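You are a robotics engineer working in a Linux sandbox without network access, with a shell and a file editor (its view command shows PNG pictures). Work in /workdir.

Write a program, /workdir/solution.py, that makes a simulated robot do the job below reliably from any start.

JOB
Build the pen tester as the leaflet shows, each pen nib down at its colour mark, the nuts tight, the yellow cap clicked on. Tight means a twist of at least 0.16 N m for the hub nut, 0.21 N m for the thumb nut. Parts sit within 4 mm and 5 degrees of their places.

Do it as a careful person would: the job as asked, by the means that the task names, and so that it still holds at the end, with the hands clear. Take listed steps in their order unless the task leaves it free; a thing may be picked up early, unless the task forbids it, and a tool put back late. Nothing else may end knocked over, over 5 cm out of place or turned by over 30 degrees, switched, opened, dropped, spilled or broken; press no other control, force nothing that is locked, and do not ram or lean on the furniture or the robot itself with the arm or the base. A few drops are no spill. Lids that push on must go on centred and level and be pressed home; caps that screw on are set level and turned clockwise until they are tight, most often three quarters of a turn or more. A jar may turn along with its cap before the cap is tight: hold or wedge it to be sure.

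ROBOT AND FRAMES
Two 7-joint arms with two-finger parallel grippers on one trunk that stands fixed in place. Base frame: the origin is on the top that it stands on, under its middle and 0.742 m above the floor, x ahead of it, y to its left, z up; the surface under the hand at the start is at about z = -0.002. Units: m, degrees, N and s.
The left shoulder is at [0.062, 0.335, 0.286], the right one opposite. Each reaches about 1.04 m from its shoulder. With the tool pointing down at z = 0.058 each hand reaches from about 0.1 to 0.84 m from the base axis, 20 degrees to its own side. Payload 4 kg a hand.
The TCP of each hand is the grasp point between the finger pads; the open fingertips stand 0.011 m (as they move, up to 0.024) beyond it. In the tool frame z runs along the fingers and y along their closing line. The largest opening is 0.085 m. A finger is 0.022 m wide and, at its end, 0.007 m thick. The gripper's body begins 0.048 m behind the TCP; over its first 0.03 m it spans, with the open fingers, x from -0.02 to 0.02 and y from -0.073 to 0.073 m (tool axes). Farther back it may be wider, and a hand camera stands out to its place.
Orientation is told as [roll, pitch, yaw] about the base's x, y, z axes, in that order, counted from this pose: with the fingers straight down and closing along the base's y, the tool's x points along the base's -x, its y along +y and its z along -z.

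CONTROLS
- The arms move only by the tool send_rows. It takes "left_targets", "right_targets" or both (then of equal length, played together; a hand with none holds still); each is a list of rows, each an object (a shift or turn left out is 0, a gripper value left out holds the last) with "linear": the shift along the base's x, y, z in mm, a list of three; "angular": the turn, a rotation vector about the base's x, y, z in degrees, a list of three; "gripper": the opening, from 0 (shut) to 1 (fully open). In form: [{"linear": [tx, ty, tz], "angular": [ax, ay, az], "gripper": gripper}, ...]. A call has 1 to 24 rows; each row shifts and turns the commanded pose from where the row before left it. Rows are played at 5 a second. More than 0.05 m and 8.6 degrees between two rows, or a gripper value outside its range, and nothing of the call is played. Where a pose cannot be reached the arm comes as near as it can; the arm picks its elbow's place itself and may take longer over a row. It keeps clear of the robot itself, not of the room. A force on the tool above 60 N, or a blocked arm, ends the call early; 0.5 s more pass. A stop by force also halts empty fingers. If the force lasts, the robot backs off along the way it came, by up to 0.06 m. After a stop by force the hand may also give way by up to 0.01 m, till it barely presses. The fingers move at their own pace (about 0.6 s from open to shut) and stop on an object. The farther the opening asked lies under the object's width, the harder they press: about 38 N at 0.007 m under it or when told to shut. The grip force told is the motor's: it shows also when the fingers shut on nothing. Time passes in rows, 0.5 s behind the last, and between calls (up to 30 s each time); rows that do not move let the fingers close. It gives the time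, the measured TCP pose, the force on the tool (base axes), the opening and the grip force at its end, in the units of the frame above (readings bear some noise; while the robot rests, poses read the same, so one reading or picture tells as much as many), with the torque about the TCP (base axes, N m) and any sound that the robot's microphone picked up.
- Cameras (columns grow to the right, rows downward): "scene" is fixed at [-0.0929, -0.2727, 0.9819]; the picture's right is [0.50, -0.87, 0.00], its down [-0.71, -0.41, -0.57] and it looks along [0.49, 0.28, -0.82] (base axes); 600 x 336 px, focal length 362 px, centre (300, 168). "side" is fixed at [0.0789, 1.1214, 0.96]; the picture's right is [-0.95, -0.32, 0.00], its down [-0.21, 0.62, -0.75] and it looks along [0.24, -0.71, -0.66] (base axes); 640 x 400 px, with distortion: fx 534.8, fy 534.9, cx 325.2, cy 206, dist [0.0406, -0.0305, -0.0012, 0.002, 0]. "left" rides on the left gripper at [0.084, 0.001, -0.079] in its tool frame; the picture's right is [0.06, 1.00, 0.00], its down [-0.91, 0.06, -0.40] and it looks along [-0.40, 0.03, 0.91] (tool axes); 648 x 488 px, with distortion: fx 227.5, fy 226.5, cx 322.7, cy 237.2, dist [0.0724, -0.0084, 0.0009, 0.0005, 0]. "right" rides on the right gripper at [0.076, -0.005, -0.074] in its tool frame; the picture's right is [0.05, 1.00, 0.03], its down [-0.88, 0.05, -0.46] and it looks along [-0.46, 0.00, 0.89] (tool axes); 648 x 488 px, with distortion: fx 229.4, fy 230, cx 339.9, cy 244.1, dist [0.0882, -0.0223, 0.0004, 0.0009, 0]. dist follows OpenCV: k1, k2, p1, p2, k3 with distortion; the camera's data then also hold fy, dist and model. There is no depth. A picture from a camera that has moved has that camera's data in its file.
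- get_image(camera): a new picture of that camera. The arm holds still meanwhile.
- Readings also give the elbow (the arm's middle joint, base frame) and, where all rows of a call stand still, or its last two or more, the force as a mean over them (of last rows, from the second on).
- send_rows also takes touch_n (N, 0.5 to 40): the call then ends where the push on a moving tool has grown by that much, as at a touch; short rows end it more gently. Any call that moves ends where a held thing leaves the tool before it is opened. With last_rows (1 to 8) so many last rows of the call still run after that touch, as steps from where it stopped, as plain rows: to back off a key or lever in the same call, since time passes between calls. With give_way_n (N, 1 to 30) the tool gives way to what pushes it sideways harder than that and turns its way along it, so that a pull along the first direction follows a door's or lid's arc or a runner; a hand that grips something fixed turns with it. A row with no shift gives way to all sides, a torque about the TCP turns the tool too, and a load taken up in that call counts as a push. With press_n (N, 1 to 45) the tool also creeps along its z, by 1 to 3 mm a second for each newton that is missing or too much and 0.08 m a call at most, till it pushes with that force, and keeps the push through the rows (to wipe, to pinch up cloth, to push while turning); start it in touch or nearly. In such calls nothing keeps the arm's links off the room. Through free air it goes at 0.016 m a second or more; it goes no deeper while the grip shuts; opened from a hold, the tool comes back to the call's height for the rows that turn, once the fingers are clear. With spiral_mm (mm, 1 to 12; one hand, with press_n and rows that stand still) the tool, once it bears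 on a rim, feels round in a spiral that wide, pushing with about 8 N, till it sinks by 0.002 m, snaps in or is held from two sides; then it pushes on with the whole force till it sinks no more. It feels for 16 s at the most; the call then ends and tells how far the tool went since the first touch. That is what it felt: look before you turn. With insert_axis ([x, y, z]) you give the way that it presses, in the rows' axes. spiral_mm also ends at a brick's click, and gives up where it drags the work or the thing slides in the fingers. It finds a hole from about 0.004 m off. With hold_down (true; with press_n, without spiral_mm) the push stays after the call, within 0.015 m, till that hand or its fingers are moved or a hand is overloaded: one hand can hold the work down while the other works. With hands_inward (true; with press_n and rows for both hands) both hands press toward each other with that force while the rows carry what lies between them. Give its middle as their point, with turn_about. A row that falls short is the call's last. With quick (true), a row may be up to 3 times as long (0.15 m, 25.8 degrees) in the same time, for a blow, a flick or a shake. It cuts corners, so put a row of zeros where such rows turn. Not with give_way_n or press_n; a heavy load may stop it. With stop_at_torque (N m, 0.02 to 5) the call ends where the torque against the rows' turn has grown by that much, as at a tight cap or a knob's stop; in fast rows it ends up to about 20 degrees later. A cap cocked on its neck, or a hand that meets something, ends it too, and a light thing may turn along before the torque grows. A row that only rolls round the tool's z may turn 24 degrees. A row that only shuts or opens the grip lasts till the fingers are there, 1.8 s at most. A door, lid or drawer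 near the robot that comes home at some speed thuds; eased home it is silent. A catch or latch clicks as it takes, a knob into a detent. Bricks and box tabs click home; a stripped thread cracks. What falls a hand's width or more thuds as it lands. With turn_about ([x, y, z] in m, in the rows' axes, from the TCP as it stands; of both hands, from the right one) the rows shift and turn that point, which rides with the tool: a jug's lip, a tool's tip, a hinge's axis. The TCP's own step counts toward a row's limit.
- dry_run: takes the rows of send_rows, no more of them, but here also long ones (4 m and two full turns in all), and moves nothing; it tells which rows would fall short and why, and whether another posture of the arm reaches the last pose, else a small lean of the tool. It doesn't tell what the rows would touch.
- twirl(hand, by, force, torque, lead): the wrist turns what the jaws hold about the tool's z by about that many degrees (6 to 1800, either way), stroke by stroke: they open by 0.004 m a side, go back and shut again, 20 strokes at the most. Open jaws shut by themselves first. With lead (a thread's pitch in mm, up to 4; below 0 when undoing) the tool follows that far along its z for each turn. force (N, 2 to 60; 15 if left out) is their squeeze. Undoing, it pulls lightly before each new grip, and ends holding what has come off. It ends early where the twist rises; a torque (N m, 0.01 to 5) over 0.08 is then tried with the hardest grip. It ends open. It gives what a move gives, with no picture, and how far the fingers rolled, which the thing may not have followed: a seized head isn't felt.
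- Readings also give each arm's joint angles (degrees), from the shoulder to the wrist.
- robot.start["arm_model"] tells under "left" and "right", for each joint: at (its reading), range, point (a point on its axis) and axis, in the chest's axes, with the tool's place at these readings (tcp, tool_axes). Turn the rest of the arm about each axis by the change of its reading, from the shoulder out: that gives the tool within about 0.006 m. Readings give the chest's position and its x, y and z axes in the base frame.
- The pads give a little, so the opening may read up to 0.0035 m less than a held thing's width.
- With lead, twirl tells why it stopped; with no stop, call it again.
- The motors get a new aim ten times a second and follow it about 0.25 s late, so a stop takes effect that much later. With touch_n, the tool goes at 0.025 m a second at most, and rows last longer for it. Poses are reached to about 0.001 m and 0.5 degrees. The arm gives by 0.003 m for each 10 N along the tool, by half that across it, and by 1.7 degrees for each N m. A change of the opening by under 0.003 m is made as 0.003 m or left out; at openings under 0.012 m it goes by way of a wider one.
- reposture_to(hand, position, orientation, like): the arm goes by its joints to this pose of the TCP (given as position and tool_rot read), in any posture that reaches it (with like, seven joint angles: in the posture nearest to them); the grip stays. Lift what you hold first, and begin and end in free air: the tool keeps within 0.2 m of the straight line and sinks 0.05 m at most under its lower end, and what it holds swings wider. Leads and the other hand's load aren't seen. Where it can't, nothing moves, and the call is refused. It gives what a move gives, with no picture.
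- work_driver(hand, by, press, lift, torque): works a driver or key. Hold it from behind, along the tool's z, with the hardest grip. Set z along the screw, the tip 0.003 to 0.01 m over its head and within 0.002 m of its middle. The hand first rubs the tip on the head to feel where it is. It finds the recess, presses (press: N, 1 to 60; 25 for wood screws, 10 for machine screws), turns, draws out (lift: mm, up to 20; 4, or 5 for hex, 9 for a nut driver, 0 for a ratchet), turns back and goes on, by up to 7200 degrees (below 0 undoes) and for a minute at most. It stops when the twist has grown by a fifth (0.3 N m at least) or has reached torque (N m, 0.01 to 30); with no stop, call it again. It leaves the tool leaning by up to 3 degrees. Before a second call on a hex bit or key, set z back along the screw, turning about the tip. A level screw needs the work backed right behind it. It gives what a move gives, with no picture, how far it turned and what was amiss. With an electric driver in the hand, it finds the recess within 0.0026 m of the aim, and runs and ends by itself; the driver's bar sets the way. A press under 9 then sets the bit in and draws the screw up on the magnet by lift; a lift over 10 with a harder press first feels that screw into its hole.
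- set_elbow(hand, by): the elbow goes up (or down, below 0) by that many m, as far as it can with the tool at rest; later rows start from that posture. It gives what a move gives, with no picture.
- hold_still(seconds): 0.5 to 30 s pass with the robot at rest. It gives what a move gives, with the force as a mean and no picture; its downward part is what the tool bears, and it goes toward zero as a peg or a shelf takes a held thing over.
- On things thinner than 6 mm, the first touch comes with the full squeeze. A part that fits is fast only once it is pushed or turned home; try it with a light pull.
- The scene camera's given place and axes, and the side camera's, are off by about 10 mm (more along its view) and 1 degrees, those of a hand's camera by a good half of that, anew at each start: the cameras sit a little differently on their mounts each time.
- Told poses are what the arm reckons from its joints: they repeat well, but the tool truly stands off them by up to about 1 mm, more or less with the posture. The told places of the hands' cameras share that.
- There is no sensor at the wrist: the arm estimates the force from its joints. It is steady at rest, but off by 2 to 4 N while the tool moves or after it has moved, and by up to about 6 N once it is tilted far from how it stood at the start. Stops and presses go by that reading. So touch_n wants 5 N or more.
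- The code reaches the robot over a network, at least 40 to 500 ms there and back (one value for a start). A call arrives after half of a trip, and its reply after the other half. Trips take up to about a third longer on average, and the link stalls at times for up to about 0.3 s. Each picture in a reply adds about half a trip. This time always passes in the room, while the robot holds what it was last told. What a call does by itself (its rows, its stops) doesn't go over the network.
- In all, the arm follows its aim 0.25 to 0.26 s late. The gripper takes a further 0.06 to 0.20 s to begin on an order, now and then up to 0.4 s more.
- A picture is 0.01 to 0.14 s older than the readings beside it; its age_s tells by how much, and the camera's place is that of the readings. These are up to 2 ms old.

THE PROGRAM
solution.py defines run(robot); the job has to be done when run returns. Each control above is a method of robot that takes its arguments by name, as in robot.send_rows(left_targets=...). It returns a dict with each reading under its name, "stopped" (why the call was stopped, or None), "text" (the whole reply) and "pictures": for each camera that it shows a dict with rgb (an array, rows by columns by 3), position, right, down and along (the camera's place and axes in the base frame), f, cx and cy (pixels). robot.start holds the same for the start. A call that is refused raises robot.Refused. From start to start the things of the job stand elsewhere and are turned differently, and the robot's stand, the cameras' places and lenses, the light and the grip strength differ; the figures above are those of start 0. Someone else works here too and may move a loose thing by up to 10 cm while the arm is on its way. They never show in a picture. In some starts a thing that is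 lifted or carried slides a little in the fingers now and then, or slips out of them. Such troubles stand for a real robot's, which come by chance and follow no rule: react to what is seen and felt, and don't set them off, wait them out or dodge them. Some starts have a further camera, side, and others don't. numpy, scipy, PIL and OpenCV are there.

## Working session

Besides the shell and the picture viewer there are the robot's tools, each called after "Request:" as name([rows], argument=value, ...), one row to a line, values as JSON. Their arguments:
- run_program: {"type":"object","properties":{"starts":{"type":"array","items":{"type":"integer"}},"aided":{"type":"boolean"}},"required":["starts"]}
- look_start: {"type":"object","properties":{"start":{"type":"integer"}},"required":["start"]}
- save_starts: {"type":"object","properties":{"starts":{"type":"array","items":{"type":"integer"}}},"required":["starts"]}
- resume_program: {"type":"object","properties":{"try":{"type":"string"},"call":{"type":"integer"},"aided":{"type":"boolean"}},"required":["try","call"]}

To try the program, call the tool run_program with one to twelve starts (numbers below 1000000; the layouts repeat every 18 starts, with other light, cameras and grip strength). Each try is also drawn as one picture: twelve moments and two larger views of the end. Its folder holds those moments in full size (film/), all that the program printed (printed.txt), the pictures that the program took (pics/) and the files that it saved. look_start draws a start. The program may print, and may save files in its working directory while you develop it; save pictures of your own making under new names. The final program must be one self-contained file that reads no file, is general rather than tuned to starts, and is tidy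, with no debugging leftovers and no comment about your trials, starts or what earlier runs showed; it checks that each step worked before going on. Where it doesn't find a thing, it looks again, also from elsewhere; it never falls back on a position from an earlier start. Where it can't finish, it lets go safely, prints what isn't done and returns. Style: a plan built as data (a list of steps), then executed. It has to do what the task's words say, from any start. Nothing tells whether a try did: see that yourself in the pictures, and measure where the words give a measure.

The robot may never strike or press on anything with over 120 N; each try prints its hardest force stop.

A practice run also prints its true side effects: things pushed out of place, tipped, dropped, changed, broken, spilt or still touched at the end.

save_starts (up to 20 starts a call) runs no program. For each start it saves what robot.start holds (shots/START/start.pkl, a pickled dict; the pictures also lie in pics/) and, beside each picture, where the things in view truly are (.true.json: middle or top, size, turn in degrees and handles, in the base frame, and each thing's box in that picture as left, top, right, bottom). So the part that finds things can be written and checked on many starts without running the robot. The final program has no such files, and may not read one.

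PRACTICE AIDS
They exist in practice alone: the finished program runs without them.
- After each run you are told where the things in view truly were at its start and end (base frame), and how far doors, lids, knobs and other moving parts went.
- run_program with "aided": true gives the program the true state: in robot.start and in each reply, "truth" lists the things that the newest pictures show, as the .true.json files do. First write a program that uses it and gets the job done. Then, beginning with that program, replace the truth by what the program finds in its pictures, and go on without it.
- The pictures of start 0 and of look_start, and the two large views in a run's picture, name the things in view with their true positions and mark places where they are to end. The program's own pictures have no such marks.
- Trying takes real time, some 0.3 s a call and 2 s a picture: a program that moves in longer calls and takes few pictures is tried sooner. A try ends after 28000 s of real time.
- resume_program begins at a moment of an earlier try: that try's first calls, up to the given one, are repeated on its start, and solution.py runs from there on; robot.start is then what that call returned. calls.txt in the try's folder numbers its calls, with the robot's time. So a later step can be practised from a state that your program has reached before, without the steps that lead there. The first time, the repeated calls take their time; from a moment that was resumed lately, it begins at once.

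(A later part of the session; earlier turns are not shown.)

```bash
cd /workdir && cat src/35_part.py src/40_bench.py src/45_search.py
```

```text
# ---------------------------------------------------------------------------
# Parts
# ---------------------------------------------------------------------------

def colour_is(tones, colour):
    """Which tones are nearer to this colour than to any other."""
    gaps = np.linalg.norm((tones[..., None, :] - np.array(list(COLOURS.values()))) * [0.5, 1, 0.7], axis=-1)
    return gaps.argmin(-1) == list(COLOURS).index(colour)


class Part:
    """A part of the kit. `top` is the middle of its top face and its z axis points out of that face."""

    def __init__(self, name, scale, top, axes=np.eye(3)):
        colour, self.kind = name.split() if name.endswith(" pen") else (None, name)
        self.name, self.scale, self.shape = name, scale, KINDS[self.kind]
        self.top, self.axes = np.array(top, float), np.array(axes, float)
        self.colour = colour or self.shape.colour
        radii, ends = scale * np.array(self.shape.body).T
        self.sections = list(zip(radii, [0.0, *ends], ends))
        self.radius, self.height = radii[0], ends[-1]
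        self.reversible = self.shape.top == self.shape.bottom

    def put(self, top, axes):
        return Part(self.name, self.scale, top, axes)

    def moved(self, shift, turn=(0.0, 0.0, 0.0)):
        return self.put(self.top + shift, cv2.Rodrigues(np.array(turn, float))[0] @ self.axes)

    def flipped(self):
        return self.put(self.below(self.height), self.axes * [1, -1, -1])

    def resting(self, place, yaw, lean):
        """The part resting on a level support, its middle over the place."""
        part = self.put(place, turned(yaw, lean))
        return part.moved(place - [*part.middle[:2], part.lowest])

    def below(self, depth):
        return self.top - depth * self.axes[:, 2]

    @property
    def middle(self):
        return self.below(self.height / 2)

    @property
    def lean(self):
        return math.degrees(math.acos(np.clip(self.axes[2, 2], -1, 1)))

    @property
    def yaw(self):
        return bearing(self.axes[:, 1]) - 90

    @property
    def lowest(self):
        return min(self.below(depth)[2] - radius * math.sin(math.radians(self.lean))
                   for radius, *depths in self.sections for depth in depths)

    @property
    def lies(self):
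        return 30 < self.lean < 150

    @property
    def fallen(self):
        return self.lean > 30

    @property
    def lying_lean(self):
        return 80.0 if self.kind == "bush" else 90.0

    def leans(self, fallen):
        """The leans at which it stands by itself, or lies as well."""
        standing = [] if self.kind == "pen" else [0.0] if self.reversible or self.kind == "plate" else [0.0, 180.0]
        return standing + [self.lying_lean] * (fallen and self.kind not in ("plate", "bridge"))

    def same(self, other):
        return self.kind == other.kind and np.linalg.norm(self.middle - other.middle) < 0.012

    def core(self):
        """Points along its length."""
        half = self.axes[:, 0] * BRIDGE_LENGTH * self.scale / 2 if self.kind == "bridge" else self.top - self.middle
        return np.linspace(self.middle - half, self.middle + half, 60)

    @property
    def width(self):
        """For a part in the tool frame: how far apart it keeps the fingers."""
        return self.height if abs(self.axes[1, 2]) > 0.7 else 2 * self.radius

    def by_sides(self, slant):
        """The part in the tool frame, gripped so that it is upright when the hand is tilted by `slant`."""
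        sine, cosine = math.sin(math.radians(slant)), math.cos(math.radians(slant))
        depth = (self.sections[0][2] / 2 if abs(cosine) < 0.3
                 else self.shape.grip * self.scale - PAD * abs(sine) if cosine > 0 else 0.0025 + PAD * abs(sine))
        past = (min(self.radius - 0.002, 0.013) - PAD * abs(cosine)) * (abs(sine) > 0.3)
        axes = TOOL_DOWN @ turned(0, -slant)
        return self.put(tip_depth(2 * self.radius) * UP + axes @ [past * np.sign(sine), 0, depth], axes)

    def by_ends(self, yaw):
        part = self.put(np.zeros(3), turned(yaw, 90))
        return part.moved((tip_depth(self.height) - 0.3 * self.sections[-1][0]) * UP - part.middle)

    def grips(self):
        """All the ways to hold it."""
        grips = [self.by_sides(slant) for slant in range(-180, 180, 5)]
        if self.kind == "bridge":
            return grips + [grip.put(grip.top, grip.axes * [-1, -1, 1]) for grip in grips]
        return grips + [self.by_ends(yaw) for yaw in (-90, 90) if self.height < FULL_OPENING - 0.003]

    def hand_poses(self, grip):
        """The poses at which a hand with that grip has the part just here."""
        x, y, z = grip.axes[:, 2]
        slant = math.degrees(math.atan2(x, -z))
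        if abs(y) > 0.7:
            turns, tilts = -math.copysign(90, y), np.arange(-30, 31, 5) if self.lies else np.zeros(0)
        elif self.kind == "bridge":
            turns, tilts = np.array([180 * (grip.axes[1, 1] < 0)]), slant
        elif self.lies:
            turns, tilts = np.array([0, 180]), slant + np.array([self.lean, -self.lean])
        else:
            turns, tilts = np.arange(0, 360, 15), slant + self.lean
        return pose_for(self.middle, grip.middle, wrap(self.yaw + turns), wrap(tilts))

    def has_room(self, solids):
        return all(solid.distance(self.middle) > 0.7 * min(self.radius, self.height / 2) for solid in solids)

    def solids(self, margin=0.0):
        if self.kind == "bridge":
            half = np.array([BRIDGE_LENGTH * self.scale / 2, self.radius, self.height / 2])
            return [Solid(self.middle, half + margin, 0, self.axes)]
        return [Solid(self.below((a + b) / 2), (0, 0, (b - a) / 2 + margin), radius + margin, self.axes)
                for radius, a, b in self.sections]

    def balls(self):
        """Balls [x, y, z, radius] that fill the part."""
        if self.kind == "bridge":
            points = rectangle(self.middle, self.axes, BRIDGE_LENGTH * self.scale, 2 * self.radius - 0.012)[0]
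            return np.column_stack([points, np.full(len(points), self.height / 2)])[::3]
        rings = [circle(self.below(depth), ring, self.axes, 3 + int(ring / 0.003))[0]
                 for radius, a, b in self.sections for depth in np.arange(b - 0.003, a, -0.02)
                 for ring in np.linspace(radius - 0.003, 0, 2 + int(radius / 0.04))]
        return np.array([(*point, 0.003) for ring in rings for point in ring])

    def face(self, upper=True):
        """The edges on its top or its bottom face."""
        centre = self.below(0.0 if upper else self.height)
        if self.kind == "bridge":
            holes = [circle(centre + x * self.scale * self.axes[:, 0], radius * self.scale, self.axes, 24)
                     for x, radius in BRIDGE_HOLES]
            return joined([rectangle(centre, self.axes, BRIDGE_LENGTH * self.scale, 2 * self.radius), *holes])
        return joined(circle(centre, radius * self.scale, self.axes, count)
                      for radius, count in zip(self.shape.top if upper else self.shape.bottom, (48, 32)))

    def sides(self, eye):
        """The edges of its round body: each section's two flanks as seen from the eye, and its rims."""
        edges, axis = [], self.axes[:, 2]
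        toward = eye - self.top - axis * ((eye - self.top) @ axis)
        for radius, a, b in self.sections:
            near = min(0.95, radius / max(np.linalg.norm(toward), 1e-6))
            for side in (-1, 1):
                out = radius * (near * unit(toward) + side * math.sqrt(1 - near ** 2) * np.cross(axis, unit(toward)))
                edges.append(segment(self.below(a) + out, self.below(b) + out, 2 + int((b - a) / 0.002)))
            if b < self.height:
                edges.append(circle(self.below(b), radius, self.axes, 32))
        return joined(edges)

    def outline(self, eye, whole):
        """Edges to look for: those of the whole part, or just the clear ones on its upper side."""
        if whole and self.kind not in ("bridge", "plate"):
            return joined([self.face(True), self.face(False), self.sides(eye)])
        ledges = [circle(self.below(depth * self.scale), radius * self.scale, self.axes, 48 + int(500 * radius))
                  for radius, depth in LEDGES.get(self.kind, ())]
        return joined([self.face(self.lean < 90), *ledges])

    def skin(self):
        """Points of its surface that show its colour, and the surface's normals there."""
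        radius, _, end = self.sections[0]
        axis, out = self.axes[:, 2], circle(0, 1, self.axes, 16)[0]
        if self.kind == "pen":
            return joined((self.below(share * end) + radius * out, out) for share in (0.08, 0.13, 0.18, 0.23))
        rings = [(self.top + 0.8 * radius * out, axis + 0 * out),
                 (self.below(self.height) + 0.8 * self.sections[-1][0] * out, -axis + 0 * out)]
        return joined(rings * (self.kind != "wheel")
                      + [(self.below(share * end) + radius * out, out) for share in (0.35, 0.65)])

    def tones(self, views, solids=()):
        """The tones of the skin that faces the cameras."""
        points, normals = self.skin()
        return np.concatenate([view.tones(points)[((unit(view.eye - points) * normals).sum(1) > 0.25)
                                                  & view.shows(points) & ~hidden(view.eye, points, solids)]
                               for view in views])

    def in_sight(self, eye, whole, solids=()):
        points, tangents = self.outline(eye, whole)
        free = ~hidden(eye, points, [*solids, *self.solids(-0.0004)])
        return points[free], tangents[free]

    def spots(self):
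        """A few points that have to be in sight for the part to be recognised."""
        return (self.middle + self.skin()[0][::4]) / 2 if self.lies else self.face(self.lean < 90)[0][::4]

    def best_views(self, views, solids=(), count=3):
        """The nearest views that have it in plain sight."""
        spots = self.spots()
        good = (view for view in sorted(views, key=lambda view: np.linalg.norm(view.eye - self.middle))
                if unit(view.eye - self.middle)[2] > 0.4 and view.shows(spots).mean() > 0.6
                and (view.shows(spots) & ~hidden(view.eye, spots, solids)).mean() > 0.6)
        return list(itertools.islice(good, count))

    def nudged(self, views, reach, frame=np.eye(3), whole=None, solids=(), step=0.0007):
        """The part at the shift, within `reach` along each of the frame's axes, that suits the pictures best."""
        ticks = [step * np.arange(-round(far / step), round(far / step) + 1) for far in reach]
        shifts = np.array(list(itertools.product(*ticks))) @ frame.T
        score = -0.06 * np.linalg.norm(shifts, axis=1) / max(reach)
        for view in views:
            points, tangents = self.in_sight(view.eye, self.fallen if whole is None else whole, solids)
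            if len(points) > 8:
                score += view.edge_score(points + shifts[:, None], tangents) / len(views)
        return self.moved(shifts[score.argmax()])

    def fitted(self, views, spread, frame=np.eye(3), whole=None, solids=(), reaches=(3, 2, 1.5, 1)):
        """The part laid onto the pictures' edges; `spread` limits its shifts and turns along the frame's axes."""
        whole = self.fallen if whole is None else whole
        change, _ = fit_outline(
            views, lambda p, eye: self.moved(frame @ p[:3], frame @ p[3:]).outline(eye, whole),
            np.zeros(6), np.maximum(spread, 1e-7), reaches, [*solids, *self.solids(-0.0004)])
        return self.moved(frame @ change[:3], frame @ change[3:])

    def edge_score(self, view, whole, solids=()):
        points, tangents = self.in_sight(view.eye, whole, solids)
        return view.edge_score(points, tangents) if len(points) > 8 else 0.0

    def likeness(self, views, solids=()):
        """How surely the pictures show this part just here and this way up, from about 0 to 1."""
        if not views:
            return 0.0
        shape = np.mean([self.edge_score(view, self.fallen, solids) for view in views])
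        for radius in self.shape.bottom[len(self.shape.top):]:
            bore = circle(self.top, radius * self.scale, self.axes)
            shape -= 0.5 * max(0.0, np.mean([view.edge_score(*bore) * (unit(view.eye - self.top) @ self.axes[:, 2] > 0.3)
                                             for view in views]))
        fitting = colour_is(self.tones(views, solids), self.colour)
        return shape * min(1.0, (2 * fitting.sum() + 1) / (len(fitting) + 1))
# ---------------------------------------------------------------------------
# The workplace
# ---------------------------------------------------------------------------

def largest_patch(mask, least_width):
    mask = cv2.morphologyEx(mask.astype(np.uint8), cv2.MORPH_OPEN,
                            cv2.getStructuringElement(cv2.MORPH_ELLIPSE, (least_width, least_width)))
    count, labels, sizes, _ = cv2.connectedComponentsWithStats(mask)
    return labels == (1 + sizes[1:, cv2.CC_STAT_AREA].argmax() if count > 1 else 1)


def like_table(tones):
    return (np.abs(tones[..., 1]) < 0.1) & (np.abs(tones[..., 2] - 0.05) < 0.14) & (tones[..., 0] != 0)


class Bench:
    """What is known of the table, the tester's base, the leaflet and the parts."""

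    def __init__(self, views):
        spots = calibrate(views)
        balance(views)
        self.find_base(views)
        self.leaflet = self.find_leaflet(views, spots)
        if (self.leaflet[0].centre - self.origin) @ self.axes[:, 1] < 0:
            self.axes = self.axes @ turned(180)
        self.table = self.find_table(views)
        self.rack, self.missing, self.loose, self.built, self.places = [], [], [], {}, {}

    def at(self, x, y, z=0.0):
        """A point given in the kit's nominal measures from the middle of the base's top."""
        return self.origin + self.axes @ [x, y, z] * self.scale

    @property
    def level(self):
        return self.origin[2] - BASE_SIZE[2] * self.scale

    def find_base(self, views):
        grid = Grid((0.35, 0), (0.5, 0.9), 0.004)
        blueness = -grid.tones(views, BASE_SIZE[2])[..., 1:].sum(-1)
        cells = grid.cells(BASE_SIZE[2])[largest_patch(blueness > 0.75 * cv2.blur(blueness, (31, 31)).max(), 17)]
        (x, y), (length, width), yaw = cv2.minAreaRect(cells[:, :2].astype(np.float32))
        guess = [x, y, BASE_SIZE[2] - 0.005, yaw + 90 * (length < width), (length + width + 0.006) / BASE_SIZE[:2].sum()]
        found, quality = fit_outline(views, lambda p, eye: rectangle(p[:3], turned(p[3]), *BASE_SIZE[:2] * p[4]),
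                                     guess, [0.005, 0.005, 0.005, 2, 0.02], (5, 3, 2, 1.5))
        if quality < 0.2 or abs(found[4] - 1) > 0.15:
            raise Setback("the tester's base was not found")
        self.origin, self.axes, self.scale = found[:3], turned(found[3]), found[4]

    def measure_base(self, views):
        """Take the base's exact place and size from close pictures of its pins."""
        def pins(p):
            return {place: Part("shaft" if place == "shaft" else "stud", p[4], p[:3] + turned(p[3]) @ pin * p[4])
                    for place, pin in PINS.items()}

        def rim(p, eye):
            return rectangle(p[:3], turned(p[3]), *BASE_SIZE[:2] * p[4])

        def tips(p, eye):
            return joined(edges for pin in pins(p).values() for edges in (pin.face(), pin.sides(eye)))

        found = [*self.origin, bearing(self.axes[:, 0]), self.scale]
        for outline in (rim, tips):
            found, quality = fit_outline(views, outline, found, [0.002, 0.002, 0.003, 0.5, 0.01], (4, 3, 2, 1.5, 1))
        print('   base quality', quality)  # DEV
        if quality < 0.25:
            raise Setback("the pins on the base were not found")
        self.origin, self.axes, self.scale, self.places = found[:3], turned(found[3]), found[4], pins(found)
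        self.table.centre[2] = self.level - self.table.half[2]

    def find_leaflet(self, views, spots):
        """The leaflet with its stand, from the sloping plane that its printed spots lie in."""
        spots = spots[spots[:, 2] > self.level + 0.02]
        if len(spots) < 20:
            raise Setback("the leaflet was not found")
        a, b, c = np.random.default_rng(0).choice(spots, (3, 300))
        normals = unit(np.cross(b - a, c - a))
        near = np.abs(np.einsum("pij,pj->pi", spots - a[:, None], normals)) < 0.004
        spots = spots[near[np.argmax(near.sum(1) * (np.abs(np.abs(normals[:, 2]) - 0.5) < 0.35))]]
        middle = np.median(spots, 0)
        normal = np.linalg.svd(spots - spots.mean(0), full_matrices=False)[2][2]
        normal *= np.sign(normal[2])
        middle += normal * ((spots.mean(0) - middle) @ normal)
        across = unit(np.cross(UP, normal))
        axes = np.column_stack([across, np.cross(normal, across), normal])
        foot = middle - axes[:, 1] * (middle[2] - self.level) / axes[2, 1]
        offsets = np.arange(-0.5, 0.5, 0.004)
        strip = foot + offsets[:, None, None] * across + np.linspace(0.01, 0.05, 6)[:, None] * axes[:, 1]
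        votes = sum((view.shows(strip) * (1 - 2 * like_table(view.tones(strip)))).sum(1) for view in views)
        total = np.cumsum(np.where(votes > 0, 1, -4))
        half = len(offsets) // 2
        left, right = offsets[total[:half].argmin()], offsets[half + total[half:].argmax()] + 0.004
        length = (right - left) / math.sqrt(2) + 0.01
        if not 0.2 < length < 0.45:
            raise Setback("the leaflet's outline is unclear")
        return [Solid(foot + axes @ [(left + right) / 2, length / 2, -depth * length / 2],
                      ((right - left) / 2, share * length / 2, depth * length / 2), 0, axes)
                for share, depth in ((1.0, 0.2), (0.75, 0.5), (0.4, 0.85))]

    def find_table(self, views):
        grid = Grid(self.origin, (1.2, 0.8), 0.005, self.axes)
        bare = largest_patch(like_table(grid.tones(views, self.level)), 5)
        ends = [np.flatnonzero(bare.sum(axis) > 0.2 * bare.sum(axis).max())[[0, -1]] for axis in (0, 1)]
        low, high = grid.points(*ends, self.level - 0.5)
        return Solid((low + high) / 2, (high - low) @ self.axes / 2 + 0.5 * UP, 0, self.axes)

    def find_rack(self):
        pens = [part.top for part in self.loose if part.kind == "pen" and not part.lies]
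        if len(pens) == 3 and not self.rack:
            centre = [*np.mean(pens, 0)[:2], self.level]
            self.rack = [Solid(centre, self.scale * np.array(half), 0, self.axes) for half in RACK_HALVES]

    def base(self):
        return Solid(self.at(0, 0, -BASE_SIZE[2] / 2), BASE_SIZE * self.scale / 2, 0, self.axes)

    def pins(self):
        return [Solid.rod(self.at(x, y), self.at(x, y, z), 0.0034 * self.scale) for x, y, z in PINS.values()]

    def fixtures(self):
        """All that stays where it is. Walls are taken to stand behind the table and near its ends."""
        (length, depth, _), centre = self.table.half, self.table.centre
        walls = [Solid(centre + self.axes @ place, (1, 1, 2), 0, self.axes)
                 for place in ((0, depth + 1.005, 0), (length + 1.2, 0, 0), (-length - 1.2, 0, 0))]
        lugs = Solid(self.at(0, 0, -BASE_SIZE[2]), (BASE_SIZE[0] * self.scale / 2 + 0.024, 0.012, 0.007), 0, self.axes)
        return [*walls, self.base(), lugs, *self.pins(), *self.leaflet, *self.rack, *stand_solids()]

    def solids(self, *left_out):
        return self.fixtures() + [solid for part in (*self.loose, *self.built.values())
                                  if not any(map(part.same, left_out)) for solid in part.solids()]

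    def mouth(self, place):
        """The uppermost thing at a place of the tester, on which the next part there is centred."""
        return max([self.places[place], *(part for (at, _), part in self.built.items() if at == place)],
                   key=lambda part: part.top[2])

    def rise(self, part):
        """How far the part has to go up to be clear of what it sits on or in."""
        tops = [solid.ceiling for solid in self.solids(part) if solid.distance(part.core()).min() < 0]
        return max([part.lowest, *tops]) - part.lowest + HOVER

    def rests(self, part, leans, near):
        """Ways to set the part down at roomy places of the table, not far from a point."""
        solids, cells, rests = self.solids(part), self.free_cells(0.03), []
        room = np.min([solid.distance(cells) for solid in solids] + [-0.6 * self.table.distance(cells - 0.5 * UP)], 0)
        merit = np.minimum(room, 0.1) * (cells[:, 0] > 0.1) - 0.1 * np.linalg.norm(cells - near, axis=1)
        for _ in range(10):
            cell = cells[merit.argmax()]
            merit[np.linalg.norm(cells - cell, axis=1) < 0.12] = -1
            rests += [part.resting(np.array([*cell[:2], self.level]), yaw, lean) for lean in leans
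                      for yaw in range(0, 360, 30 if lean % 180 or part.kind == "bridge" else 360)]
        return [rest for rest in rests if clearance(rest.balls()[:, :3], rest.balls()[:, 3], solids) > 0.015]

    def supports(self):
        """The level faces on which a part may come to rest."""
        return [self.table, self.base()] + [part.solids()[-1] for part in (*self.loose, *self.built.values())
                                            if part.kind in ("plate", "bridge")]

    def take(self, part):
        self.loose = [other for other in self.loose if not other.same(part)]

    def lose(self, part):
        """Note that the part is no longer where it was thought to be."""
        self.take(part)
        self.missing.append(part)

    def ground(self, height=0.0):
        return Solid((0, 0, self.level + height - 1), (3, 3, 1))

    def free_cells(self, step=0.04):
        """Places on the table that no fixture covers and that an arm may reach."""
        cells = Grid(self.table.centre, self.table.half[:2], step, self.axes).cells(self.level + 0.015).reshape(-1, 3)
        reach = np.min([np.linalg.norm((cells - shoulder)[:, :2], axis=1) for shoulder in SHOULDER.values()], 0)
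        return cells[(self.table.distance(cells - 0.1 * UP) < -0.01) & (reach < 0.82)
                     & (np.min([solid.distance(cells) for solid in self.fixtures()], 0) > 0.012)]
# ---------------------------------------------------------------------------
# Finding parts in pictures
# ---------------------------------------------------------------------------

def sightings(views, model, lean, level):
    """Places where one of the pictures may show the model resting at that lean on that level, best first."""
    first = model.resting(level * UP, 0, lean)
    reach = BRIDGE_LENGTH / 2 if model.kind == "bridge" else first.lies * max(model.height / 2, 0.015)
    shapes = [model.resting(level * UP, yaw, lean) for yaw in np.linspace(0, 360, 1 + int(1400 * reach), endpoint=False)]
    z = first.middle[2] if first.lies else level + model.height
    outlines = [shape.in_sight((z + 0.3) * UP, shape.lies) for shape in shapes]
    found = []
    for view in views:
        half = np.clip(0.38, 1.1 * (view.eye[2] - z), 1.8 * (view.eye[2] - z))
        if half < 0.05:
            continue
        grid = Grid(view.eye, (half, half), half / (127 if reach > 0.03 else 255))
        edges = grid.edges(view, z)
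        scores = np.array([grid.matches(edges, *outline) for outline in outlines])
        best = scores.max(0)
        for row, column in np.argwhere((best == cv2.dilate(best, np.ones((15, 15)))) & (best > 0.17)):
            shape = shapes[scores[:, row, column].argmax()]
            found.append((best[row, column], shape.moved(grid.points(column, row, 0.0)), view))
    scores, places = np.array([item[0] for item in found]), np.array([item[1].middle for item in found])

    def backing(item):
        return item[0] + np.sort(scores[np.linalg.norm(places - item[1].middle, axis=1) < 0.004])[-2:].sum()

    return [item[1:] for item in sorted(found, key=backing, reverse=True)[:1000]]


def confirmed(sighted, views, support, solids, most=24):
    """The sightings on the support that hold up in further pictures, as (likeness, part)."""
    tried, found = [], []
    for part, view in sighted:
        if (len(tried) == most or any(np.linalg.norm(part.top - top) < 0.005 for top in tried)
                or support.distance(np.array([*part.middle[:2], support.centre[2]])) > 0
                or not part.has_room(solids) or part.likeness([view]) < 0.15):
            continue
        tried.append(part.top)
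        best = part.best_views(views, solids)
        if len(best) > 1:
            turn = 0.1 * (part.lies or part.kind == "bridge")
            for way_up in [part] + [part.flipped()] * (part.lies and len(part.sections) == 1 and not part.reversible):
                way_up = way_up.fitted(best, [0.002, 0.002, 0.0002, 0, 0, turn], solids=solids)
                found.append((way_up.likeness(best, solids), way_up))
    return found


def find_parts(bench, views, fallen):
    """Enter the missing parts that the pictures show: standing ones, or `fallen` ones as well."""
    solids, found = bench.solids(), []
    for model in {part.name: part for part in bench.missing}.values():
        if model.kind == "pen":
            found += confirmed(sightings(views, model, 0, bench.level + RACK_FLOOR * bench.scale), views,
                               bench.table, [solid for solid in solids if solid not in bench.rack])
        for support, lean in itertools.product(bench.supports() if fallen else [bench.table], model.leans(fallen)):
            found += confirmed(sightings(views, model, lean, support.ceiling), views, support, solids)
    entered = []
    for likeness, part in sorted(found, key=lambda item: -item[0] * (0.85 if item[1].fallen else 1)):
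        wanted = [model for model in bench.missing if model.name == part.name]
        if likeness > 0.25: print('   cand', part.name, round(likeness, 2), part.middle, round(part.lean), bool(wanted), part.has_room(entered))  # DEV
        if likeness > 0.33 and wanted and part.has_room(entered):
            bench.missing.remove(min(wanted, key=lambda model: np.linalg.norm(model.top - part.top)))
            bench.loose.append(part)
            entered += part.solids()
    bench.find_rack()
```

```bash
cd /workdir && cat src/50_crew.py src/55_handling.py
```

```text
# ---------------------------------------------------------------------------
# Both arms at the bench: getting about and looking
# ---------------------------------------------------------------------------

def effort(hand, start, poses):
    """Roughly the seconds that the arm needs to get to each pose."""
    return np.abs(posture(hand, poses)[0] - posture(hand, start)[0]).max(-1) / 40


class Crew:
    """The two arms. One works while the other waits out of its way."""

    def __init__(self, robot):
        self.arms = sorted((Arm(robot, hand) for hand in SIDE), key=lambda arm: SIDE[arm.hand] * arm.pose[1])
        self.active, self.bench, self.surveyed, self.tries = None, None, False, 0

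    def variety(self, shape):
        """Random extra costs, by which a repeated step is done in another way."""
        return np.random.default_rng(self.tries).uniform(0, min(self.tries, 3), shape)

    def other(self, arm):
        return self.arms[arm is self.arms[0]]

    def body(self, arm):
        _, elbow, wrist, _ = posture(arm.hand, arm.pose)
        return [Solid.rod(SHOULDER[arm.hand], elbow, 0.07), Solid.rod(elbow, wrist, 0.07),
                Solid.rod(backed(arm.pose, 0.37)[:3], backed(arm.pose, -0.03)[:3], 0.11)]

    def room(self, *left_out):
        """What an arm keeps away from; till the parts are found, all that is lower than a standing pen."""
        return self.bench.solids(*left_out) + [self.bench.ground(0.0 if self.surveyed else 0.16)]

    def use(self, arm):
        """Make room for this arm by drawing the other one back to its own side."""
        idle = self.other(arm)
        if self.active is not arm:
            twist = np.clip(to_polar(idle.hand, idle.pose)[3], -100, 100)
            rests = from_polar(idle.hand, [(SIDE[idle.hand] * out, radius, 0.37, turn, 0)
                                           for out in (75, 100, 50, 125, 25, 0, -20)
                                           for turn in (twist, 0) for radius in (0.25, 0.22)])
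            self.travel(idle, rests[self.gaps(idle, rests, idle.balls(), self.room()) > 0.045])
        self.active = arm

    def gaps(self, arm, poses, balls, solids):
        """The clearance at each pose, or -1 where the joints cannot take it."""
        gaps = np.full(len(poses), -1.0)
        able = posture(arm.hand, poses)[3] > 0
        if able.any():
            gaps[able] = clearance(*arm_balls(arm.hand, poses[able], balls), solids)
        return gaps

    def travel(self, arm, goals, opening=None):
        """Go to the first of these poses that has a clear route."""
        solids = self.room() + self.body(self.other(arm))
        balls = arm.balls() if opening is None else np.concatenate([arm.balls(), hand_balls(opening)])
        ways = [Way(arm.hand, arm.pose, goal, balls, solids) for goal in goals[:6]]
        level = min if arm.held else max
        for route in itertools.chain((way.plain(level(way.ends[:, 2])) for way in ways),
                                     (way.winding() for way in ways[:2])):
            if route is not None:
                return arm.follow(route, solids, opening)
        raise Setback("there is no clear way for the arm")

    def look_round(self, station):
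        """Pictures from high up near the robot, while each hand turns and nods on the spot."""
        def pose(arm, twist, tilt):
            centre = station * np.array([1, SIDE[arm.hand], 1])
            return pose_for(centre, [0, 0, -0.15], wrap(bearing(centre - SHOULDER[arm.hand]) + 180 + twist), tilt)

        views, ends = [], {}
        for arm in self.arms:
            if arm.pose[2] < 0.35:
                arm.line(shifted(arm.pose, (0.36 - arm.pose[2]) * UP), 0.03)
            twist = to_polar(arm.hand, arm.pose)[3]
            ends[arm] = math.copysign(140, twist)
            stops = np.array([to_polar(arm.hand, on) for on in np.linspace(arm.pose, pose(arm, ends[arm], 0), 5)])
            stops[:, 3] = np.linspace(twist, ends[arm], 5)
            arm.follow(swing(arm.hand, stops), [])
        for arm in self.arms:
            views.append(arm.picture())
            for twist, tilt in zip(np.linspace(ends[arm], -ends[arm], 7)[1:], (24, -12, 24, -12, 24, 0)):
                arm.follow(swing(arm.hand, [to_polar(arm.hand, p) for p in (arm.pose, pose(arm, twist, tilt))]), [])
                views.append(arm.picture())
        return views

    def look_at(self, point, distance, side=UP, earlier=()):
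        """A picture of the point from about that far and that side, from elsewhere than the earlier views."""
        yaws, tilts = (a.ravel() for a in np.meshgrid(np.arange(0, 360, 15), (-30, -15, 0, 15, 30, 45)))
        poses = np.concatenate([pose_for(point, CAMERA + far * distance * turned(0, off)[:, 2], yaws, tilts)
                                for off in (5, -15) for far in (1.0, 1.3)])
        eyes = poses[:, :3] + tool_axes(poses) @ CAMERA
        cost = 8 * np.linalg.norm(unit(eyes - point) - unit(side), axis=1) + 20 * np.linalg.norm(eyes - point, axis=1)
        for view in earlier:
            cost += 20 * np.maximum(0, 0.5 - np.linalg.norm(eyes - view.eye, axis=1) / distance)
        cost += 20 * hidden(eyes, point, [s for s in self.bench.solids() if s.distance(point) > 0.002])
        costs = np.array([np.where(self.gaps(arm, poses, arm.balls(), self.room()) > 0.035,
                                   cost + effort(arm.hand, arm.pose, poses) + 6 * (arm is not self.active), np.inf)
                          for arm in self.arms])
        best = costs.min(1).argmin()
        if np.isinf(costs[best].min()):
            raise Setback("no hand gets a view of that place")
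        self.use(self.arms[best])
        order = np.argsort(costs[best])[:np.isfinite(costs[best]).sum()]
        self.travel(self.active, poses[order[::3]], FULL_OPENING)
        return self.active.picture()

    def peek(self, arm, pose, part, opening=None):
        """A picture of the part from nearly above, with the hand near the pose and turned as it is there."""
        shifts = np.array(list(itertools.product(np.arange(0, 0.21, 0.02), (0, -0.03, 0.03, -0.07, 0.07),
                                                 (0.005, 0.03, 0.06, 0.1))))
        poses = np.concatenate([shifted(np.tile([*pose[:4], tilt], (len(shifts), 1)), shifts @ turned(pose[3]).T)
                                for tilt in (pose[4], pose[4] / 3)])
        axes, points = tool_axes(poses), part.spots()
        eyes, in_tool = poses[:, :3] + axes @ CAMERA, (points - poses[:, None, :3]) @ axes
        in_hand = [Solid((0, 0, -0.03), (0.014, 0.07, 0.056)), *(arm.held.solids(0.005) if arm.held else ())]
        unseen = (hidden(eyes[:, None], points, self.bench.solids(part)) | hidden(CAMERA, in_tool, in_hand)
                  | (unit(in_tool - CAMERA) @ turned(0, -25)[:, 2] < 0.78))
        gaps = self.gaps(arm, poses, hand_balls(opening) if opening else arm.balls(), self.room())
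        cost = (3 * unseen.mean(1) + np.linalg.norm(unit(eyes - part.middle) - UP, axis=1)
                + 4 * np.linalg.norm(poses[:, :3] - pose[:3], axis=1) + 0.01 * np.abs(poses[:, 4] - pose[4])
                + 0.003 / np.maximum(gaps, 0.001))
        self.travel(arm, poses[gaps > 0.002][np.argsort(cost[gaps > 0.002])], opening)
        return arm.picture()

    def tour(self, cells, distance, earlier=()):
        """Pictures that show each of the cells from close by, and from elsewhere than the earlier ones."""
        views = []
        while len(cells):
            arm = self.active or self.arms[1]
            crowd = (np.linalg.norm(cells[:, None] - cells, axis=-1) < 0.5 * distance).sum(1)
            far = np.linalg.norm((cells - arm.pose[:3])[:, :2], axis=1) + (SIDE[arm.hand] * cells[:, 1] < 0)
            target = cells[np.argmax(crowd / (0.2 + far) ** 3)]
            seen = np.linalg.norm(cells - target, axis=1) < 0.25 * distance
            with contextlib.suppress(Setback):
                view = self.look_at(target, distance, earlier=[*earlier, *views])
                views.append(view)
                seen |= (view.shows(cells) & ~hidden(view.eye, cells, self.bench.solids())
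                         & (np.linalg.norm(cells - view.eye, axis=1) < 1.4 * distance))
            cells = cells[~seen]
        return views
# ---------------------------------------------------------------------------
# Picking parts up and putting them down
# ---------------------------------------------------------------------------

# A part goes from `start` to `goal` in one grip; `first` and `last` number the hand's poses there.
Move = namedtuple("Move", "arm grip start first goal last")


class Handler(Crew):
    """The crew at work on single parts."""

    move = None

    def strain(self, arm, part, poses, width):
        """How awkward it is to grip or release the part at each pose; infinite where it cannot be done."""
        stations = np.array([poses, backed(poses, APPROACH / 2), backed(poses, APPROACH),
                             shifted(poses, self.bench.rise(part) * UP)])
        slack = posture(arm.hand, stations)[3].min(0)
        able, strain = (slack > 0) & (np.abs(poses[:, 4] - 15) < 61), np.full(len(poses), np.inf)
        if able.any():
            centres, radii = arm_balls(arm.hand, stations[:, able].reshape(-1, 5), hand_balls(width + PLAY))
            fingers, solids = radii < 0.007, self.room(part)
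            floor = part.lowest + 0.0015 if part.fallen else part.top[2] - part.shape.grip * part.scale
            higher = [solid for solid in solids if solid.ceiling > floor]
            gaps = np.minimum(clearance(centres[:, fingers], radii[fingers], higher, 0.02) * 2,
                              clearance(centres[:, ~fingers], radii[~fingers], solids + part.solids(), 0.04))
            gaps = gaps.reshape(len(stations), -1).min(0)
            strain[able] = np.where(gaps > 0.002, 0.08 / np.maximum(gaps, 0.002) + 30 / (slack[able] + 3)
                                    + 0.3 * np.abs(poses[able, 4]), np.inf)
        return strain

    def strains(self, part, grips):
        """For each grip, the strain on each arm at each of its poses."""
        strains = []
        for width, alike in itertools.groupby(grips, lambda grip: grip.width):
            poses = [part.hand_poses(grip) for grip in alike]
            strain = np.array([self.strain(arm, part, np.concatenate(poses), width) for arm in self.arms])
            strains += np.split(strain, np.cumsum([len(some) for some in poses])[:-1], axis=1)
        return strains

    def next_move(self, part, seat):
        """The first move of the easiest way to the seat, which may lead over the table for a new grip."""
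        starts = [part, part.flipped()] if part.reversible and part.lies else [part]
        cost, move = self.easiest_way(starts, [seat])
        if cost > 60:
            leans = [lean for lean in part.leans(part.fallen or part.kind == "pen") if lean < 180]
            cost, move = self.easiest_way(starts, [seat, *self.bench.rests(part, leans, (part.top + seat.top) / 2)])
        print('   move total', round(cost, 1))  # DEV
        return move

    def easiest_way(self, starts, goals):
        """The cost and the first move of the best way from one of the starts to the first goal, by the others."""
        grips = goals[0].grips()
        strains = [self.strains(stop, grips) for stop in (*goals, *starts)]
        for strain, grip in zip(strains[0], grips):
            strain[:, 180 - grip.lean > 2400 * grip.shape.grip] = np.inf
        least = np.array([[strain.min(1, initial=np.inf) for strain in row] for row in strains])
        hops = least[:, None] + least[:len(goals)] + [20 + 2 * (arm is not self.active) for arm in self.arms]
        to_go = np.array([0.0] + [np.inf] * (len(goals) - 1))
        for _ in range(3):
            to_go = np.minimum(to_go, (hops[:len(goals)].min((2, 3)) + to_go).min(1))
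        totals = hops[len(goals):] + to_go[:, None, None] + self.variety(hops.shape[1:])
        if totals.min() == np.inf:
            return np.inf, None
        start, goal, way, hand = np.unravel_index(totals.argmin(), totals.shape)
        arm, grip = self.arms[hand], grips[way]
        taking, leaving = starts[start].hand_poses(grip)[:, None], goals[goal].hand_poses(grip)
        cost = strains[len(goals) + start][way][hand, :, None] + strains[goal][way][hand]
        cost += 0.3 * (effort(arm.hand, arm.pose, taking) + effort(arm.hand, taking, leaving)) + self.variety(cost.shape)
        first, last = np.unravel_index(cost.argmin(), cost.shape)
        return totals.min(), Move(arm, grip, starts[start], first, goals[goal], last)

    def locate(self, part, views, reach, rise=0.0):
        """The part as close pictures show it, up to `reach` aside and `rise` higher or lower; None if they don't."""
        solids, turn = self.bench.solids(part), 0.05 * (part.lies or part.kind == "bridge")
        seen = part.nudged(views, (reach, reach, rise), solids=solids)
        seen = seen.fitted(views, [0.001, 0.001, rise / 4, 0, 0, turn], solids=solids, reaches=(2, 1.5, 1))
        print('   locate', part.name, (1000 * (seen.top - part.top)).round(1), round(seen.likeness(views, solids), 2))  # DEV
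        NOTES.append(('locate', REC.n, part, seen, [v.n for v in views]))  # DEV
        return seen if seen.likeness(views, solids) > 0.22 else None

    def pick(self, move):
        arm, grip, bench, self.move = move.arm, move.grip, self.bench, move
        self.use(arm)
        above = backed(move.start.hand_poses(grip)[move.first], APPROACH)
        part = self.locate(move.start, [self.peek(arm, above, move.start, grip.width + PLAY)], 0.005)
        if part:
            self.travel(arm, [backed(part.hand_poses(grip)[move.first], APPROACH)])
        if not part or not self.locate(part, [arm.picture()], 0.002):
            bench.lose(move.start)
            raise Setback(f"the {grip.name} is no longer where it was")
        arm.line(part.hand_poses(grip)[move.first], 0.005, touch_n=10)
        if np.linalg.norm(arm.to_tool(part).middle - grip.middle) < 0.004:
            arm.set_opening(0.0)
        if not arm.spans(grip.width):
            bench.lose(move.start)
            arm.let_go(grip.width)
            raise Setback(f"the fingers did not get hold of the {part.name}")
        bench.take(move.start)
        arm.held = arm.to_tool(part).moved([0, -arm.to_tool(part).middle[1], 0])
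        arm.held_as_seen = self.see_grip(arm, arm.picture())
        if not arm.line(shifted(arm.pose, bench.rise(part) * UP), 0.01):
            raise Setback(f"the {part.name} did not come up")

    def see_grip(self, arm, view):
        """The held part in the tool frame, as the hand's own camera sees it."""
        seen = arm.to_room(arm.held).nudged([view], (0.006, 0.0007, 0.006), arm.axes, True)
        seen = seen.fitted([view], [0.001, 0.0005, 0.001, 0, 0.03, 0], arm.axes, True, reaches=(2, 1.5, 1))
        NOTES.append(('grip', REC.n, arm.to_room(arm.held), seen, [view.n]))  # DEV
        return arm.to_tool(seen)

    def follow_grip(self, arm, view):
        """Take note if the held part has slid in the fingers."""
        seen = self.see_grip(arm, view)
        shift = (seen.top - arm.held_as_seen.top) * [1, 0, 1]
        turn = cv2.Rodrigues(seen.axes @ arm.held_as_seen.axes.T)[0].ravel() * [0, 1, 0]
        print('   grip', (1000 * shift).round(1), np.degrees(turn[1]).round(1), true_slide(arm))  # DEV

    def put(self, arm, goal, number, mouth=None):
        """Lower the held part to the goal, centred on the mouth that it goes onto or into, and leave it."""
        def pose(height):
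            return shifted(goal.hand_poses(arm.held)[number], height * UP)

        def short():
            return arm.to_room(arm.held).middle[2] - goal.middle[2]

        rise = self.bench.rise(goal)
        if mouth:
            view = self.peek(arm, pose(rise), mouth)
            goal = goal.moved((self.locate(mouth, [view], 0.003) or mouth).top - mouth.top)
            self.follow_grip(arm, view)
        self.travel(arm, [pose(rise)])
        self.follow_grip(arm, arm.picture())
        arm.play(np.concatenate([straight(arm.pose, pose(rise), 0.005), straight(pose(rise), pose(-0.002), 0.004)]),
                 touch_n=8)
        print('   short', round(1000 * short(), 1))  # DEV
        if mouth and short() > 0.0015:
            arm.press(10, spiral_mm=4)
            print('   short', round(1000 * short(), 1))  # DEV
        if short() > 0.005:
            arm.line(shifted(arm.pose, (rise - short()) * UP))
            raise Setback(f"the {goal.name} did not go down to its place")
        arm.let_go(arm.held.width)
        return goal

    def set_aside(self, arm):
        """Put the held part down on the table, or else back where it was taken."""
        part = arm.to_room(arm.held)
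        arm.line(shifted(arm.pose, self.bench.rise(part) * UP), 0.01)
        options = [(1e9, self.move.start, self.move.first)]
        for rest in self.bench.rests(part, part.leans(self.move.start.fallen), part.middle):
            strain = self.strain(arm, rest, rest.hand_poses(arm.held), arm.held.width)
            options += [(cost + 20 * np.linalg.norm(rest.top - part.top), rest, n) for n, cost in enumerate(strain)]
        _, rest, number = min(options, key=lambda option: option[0])
        self.bench.loose.append(self.put(arm, rest, number))
```

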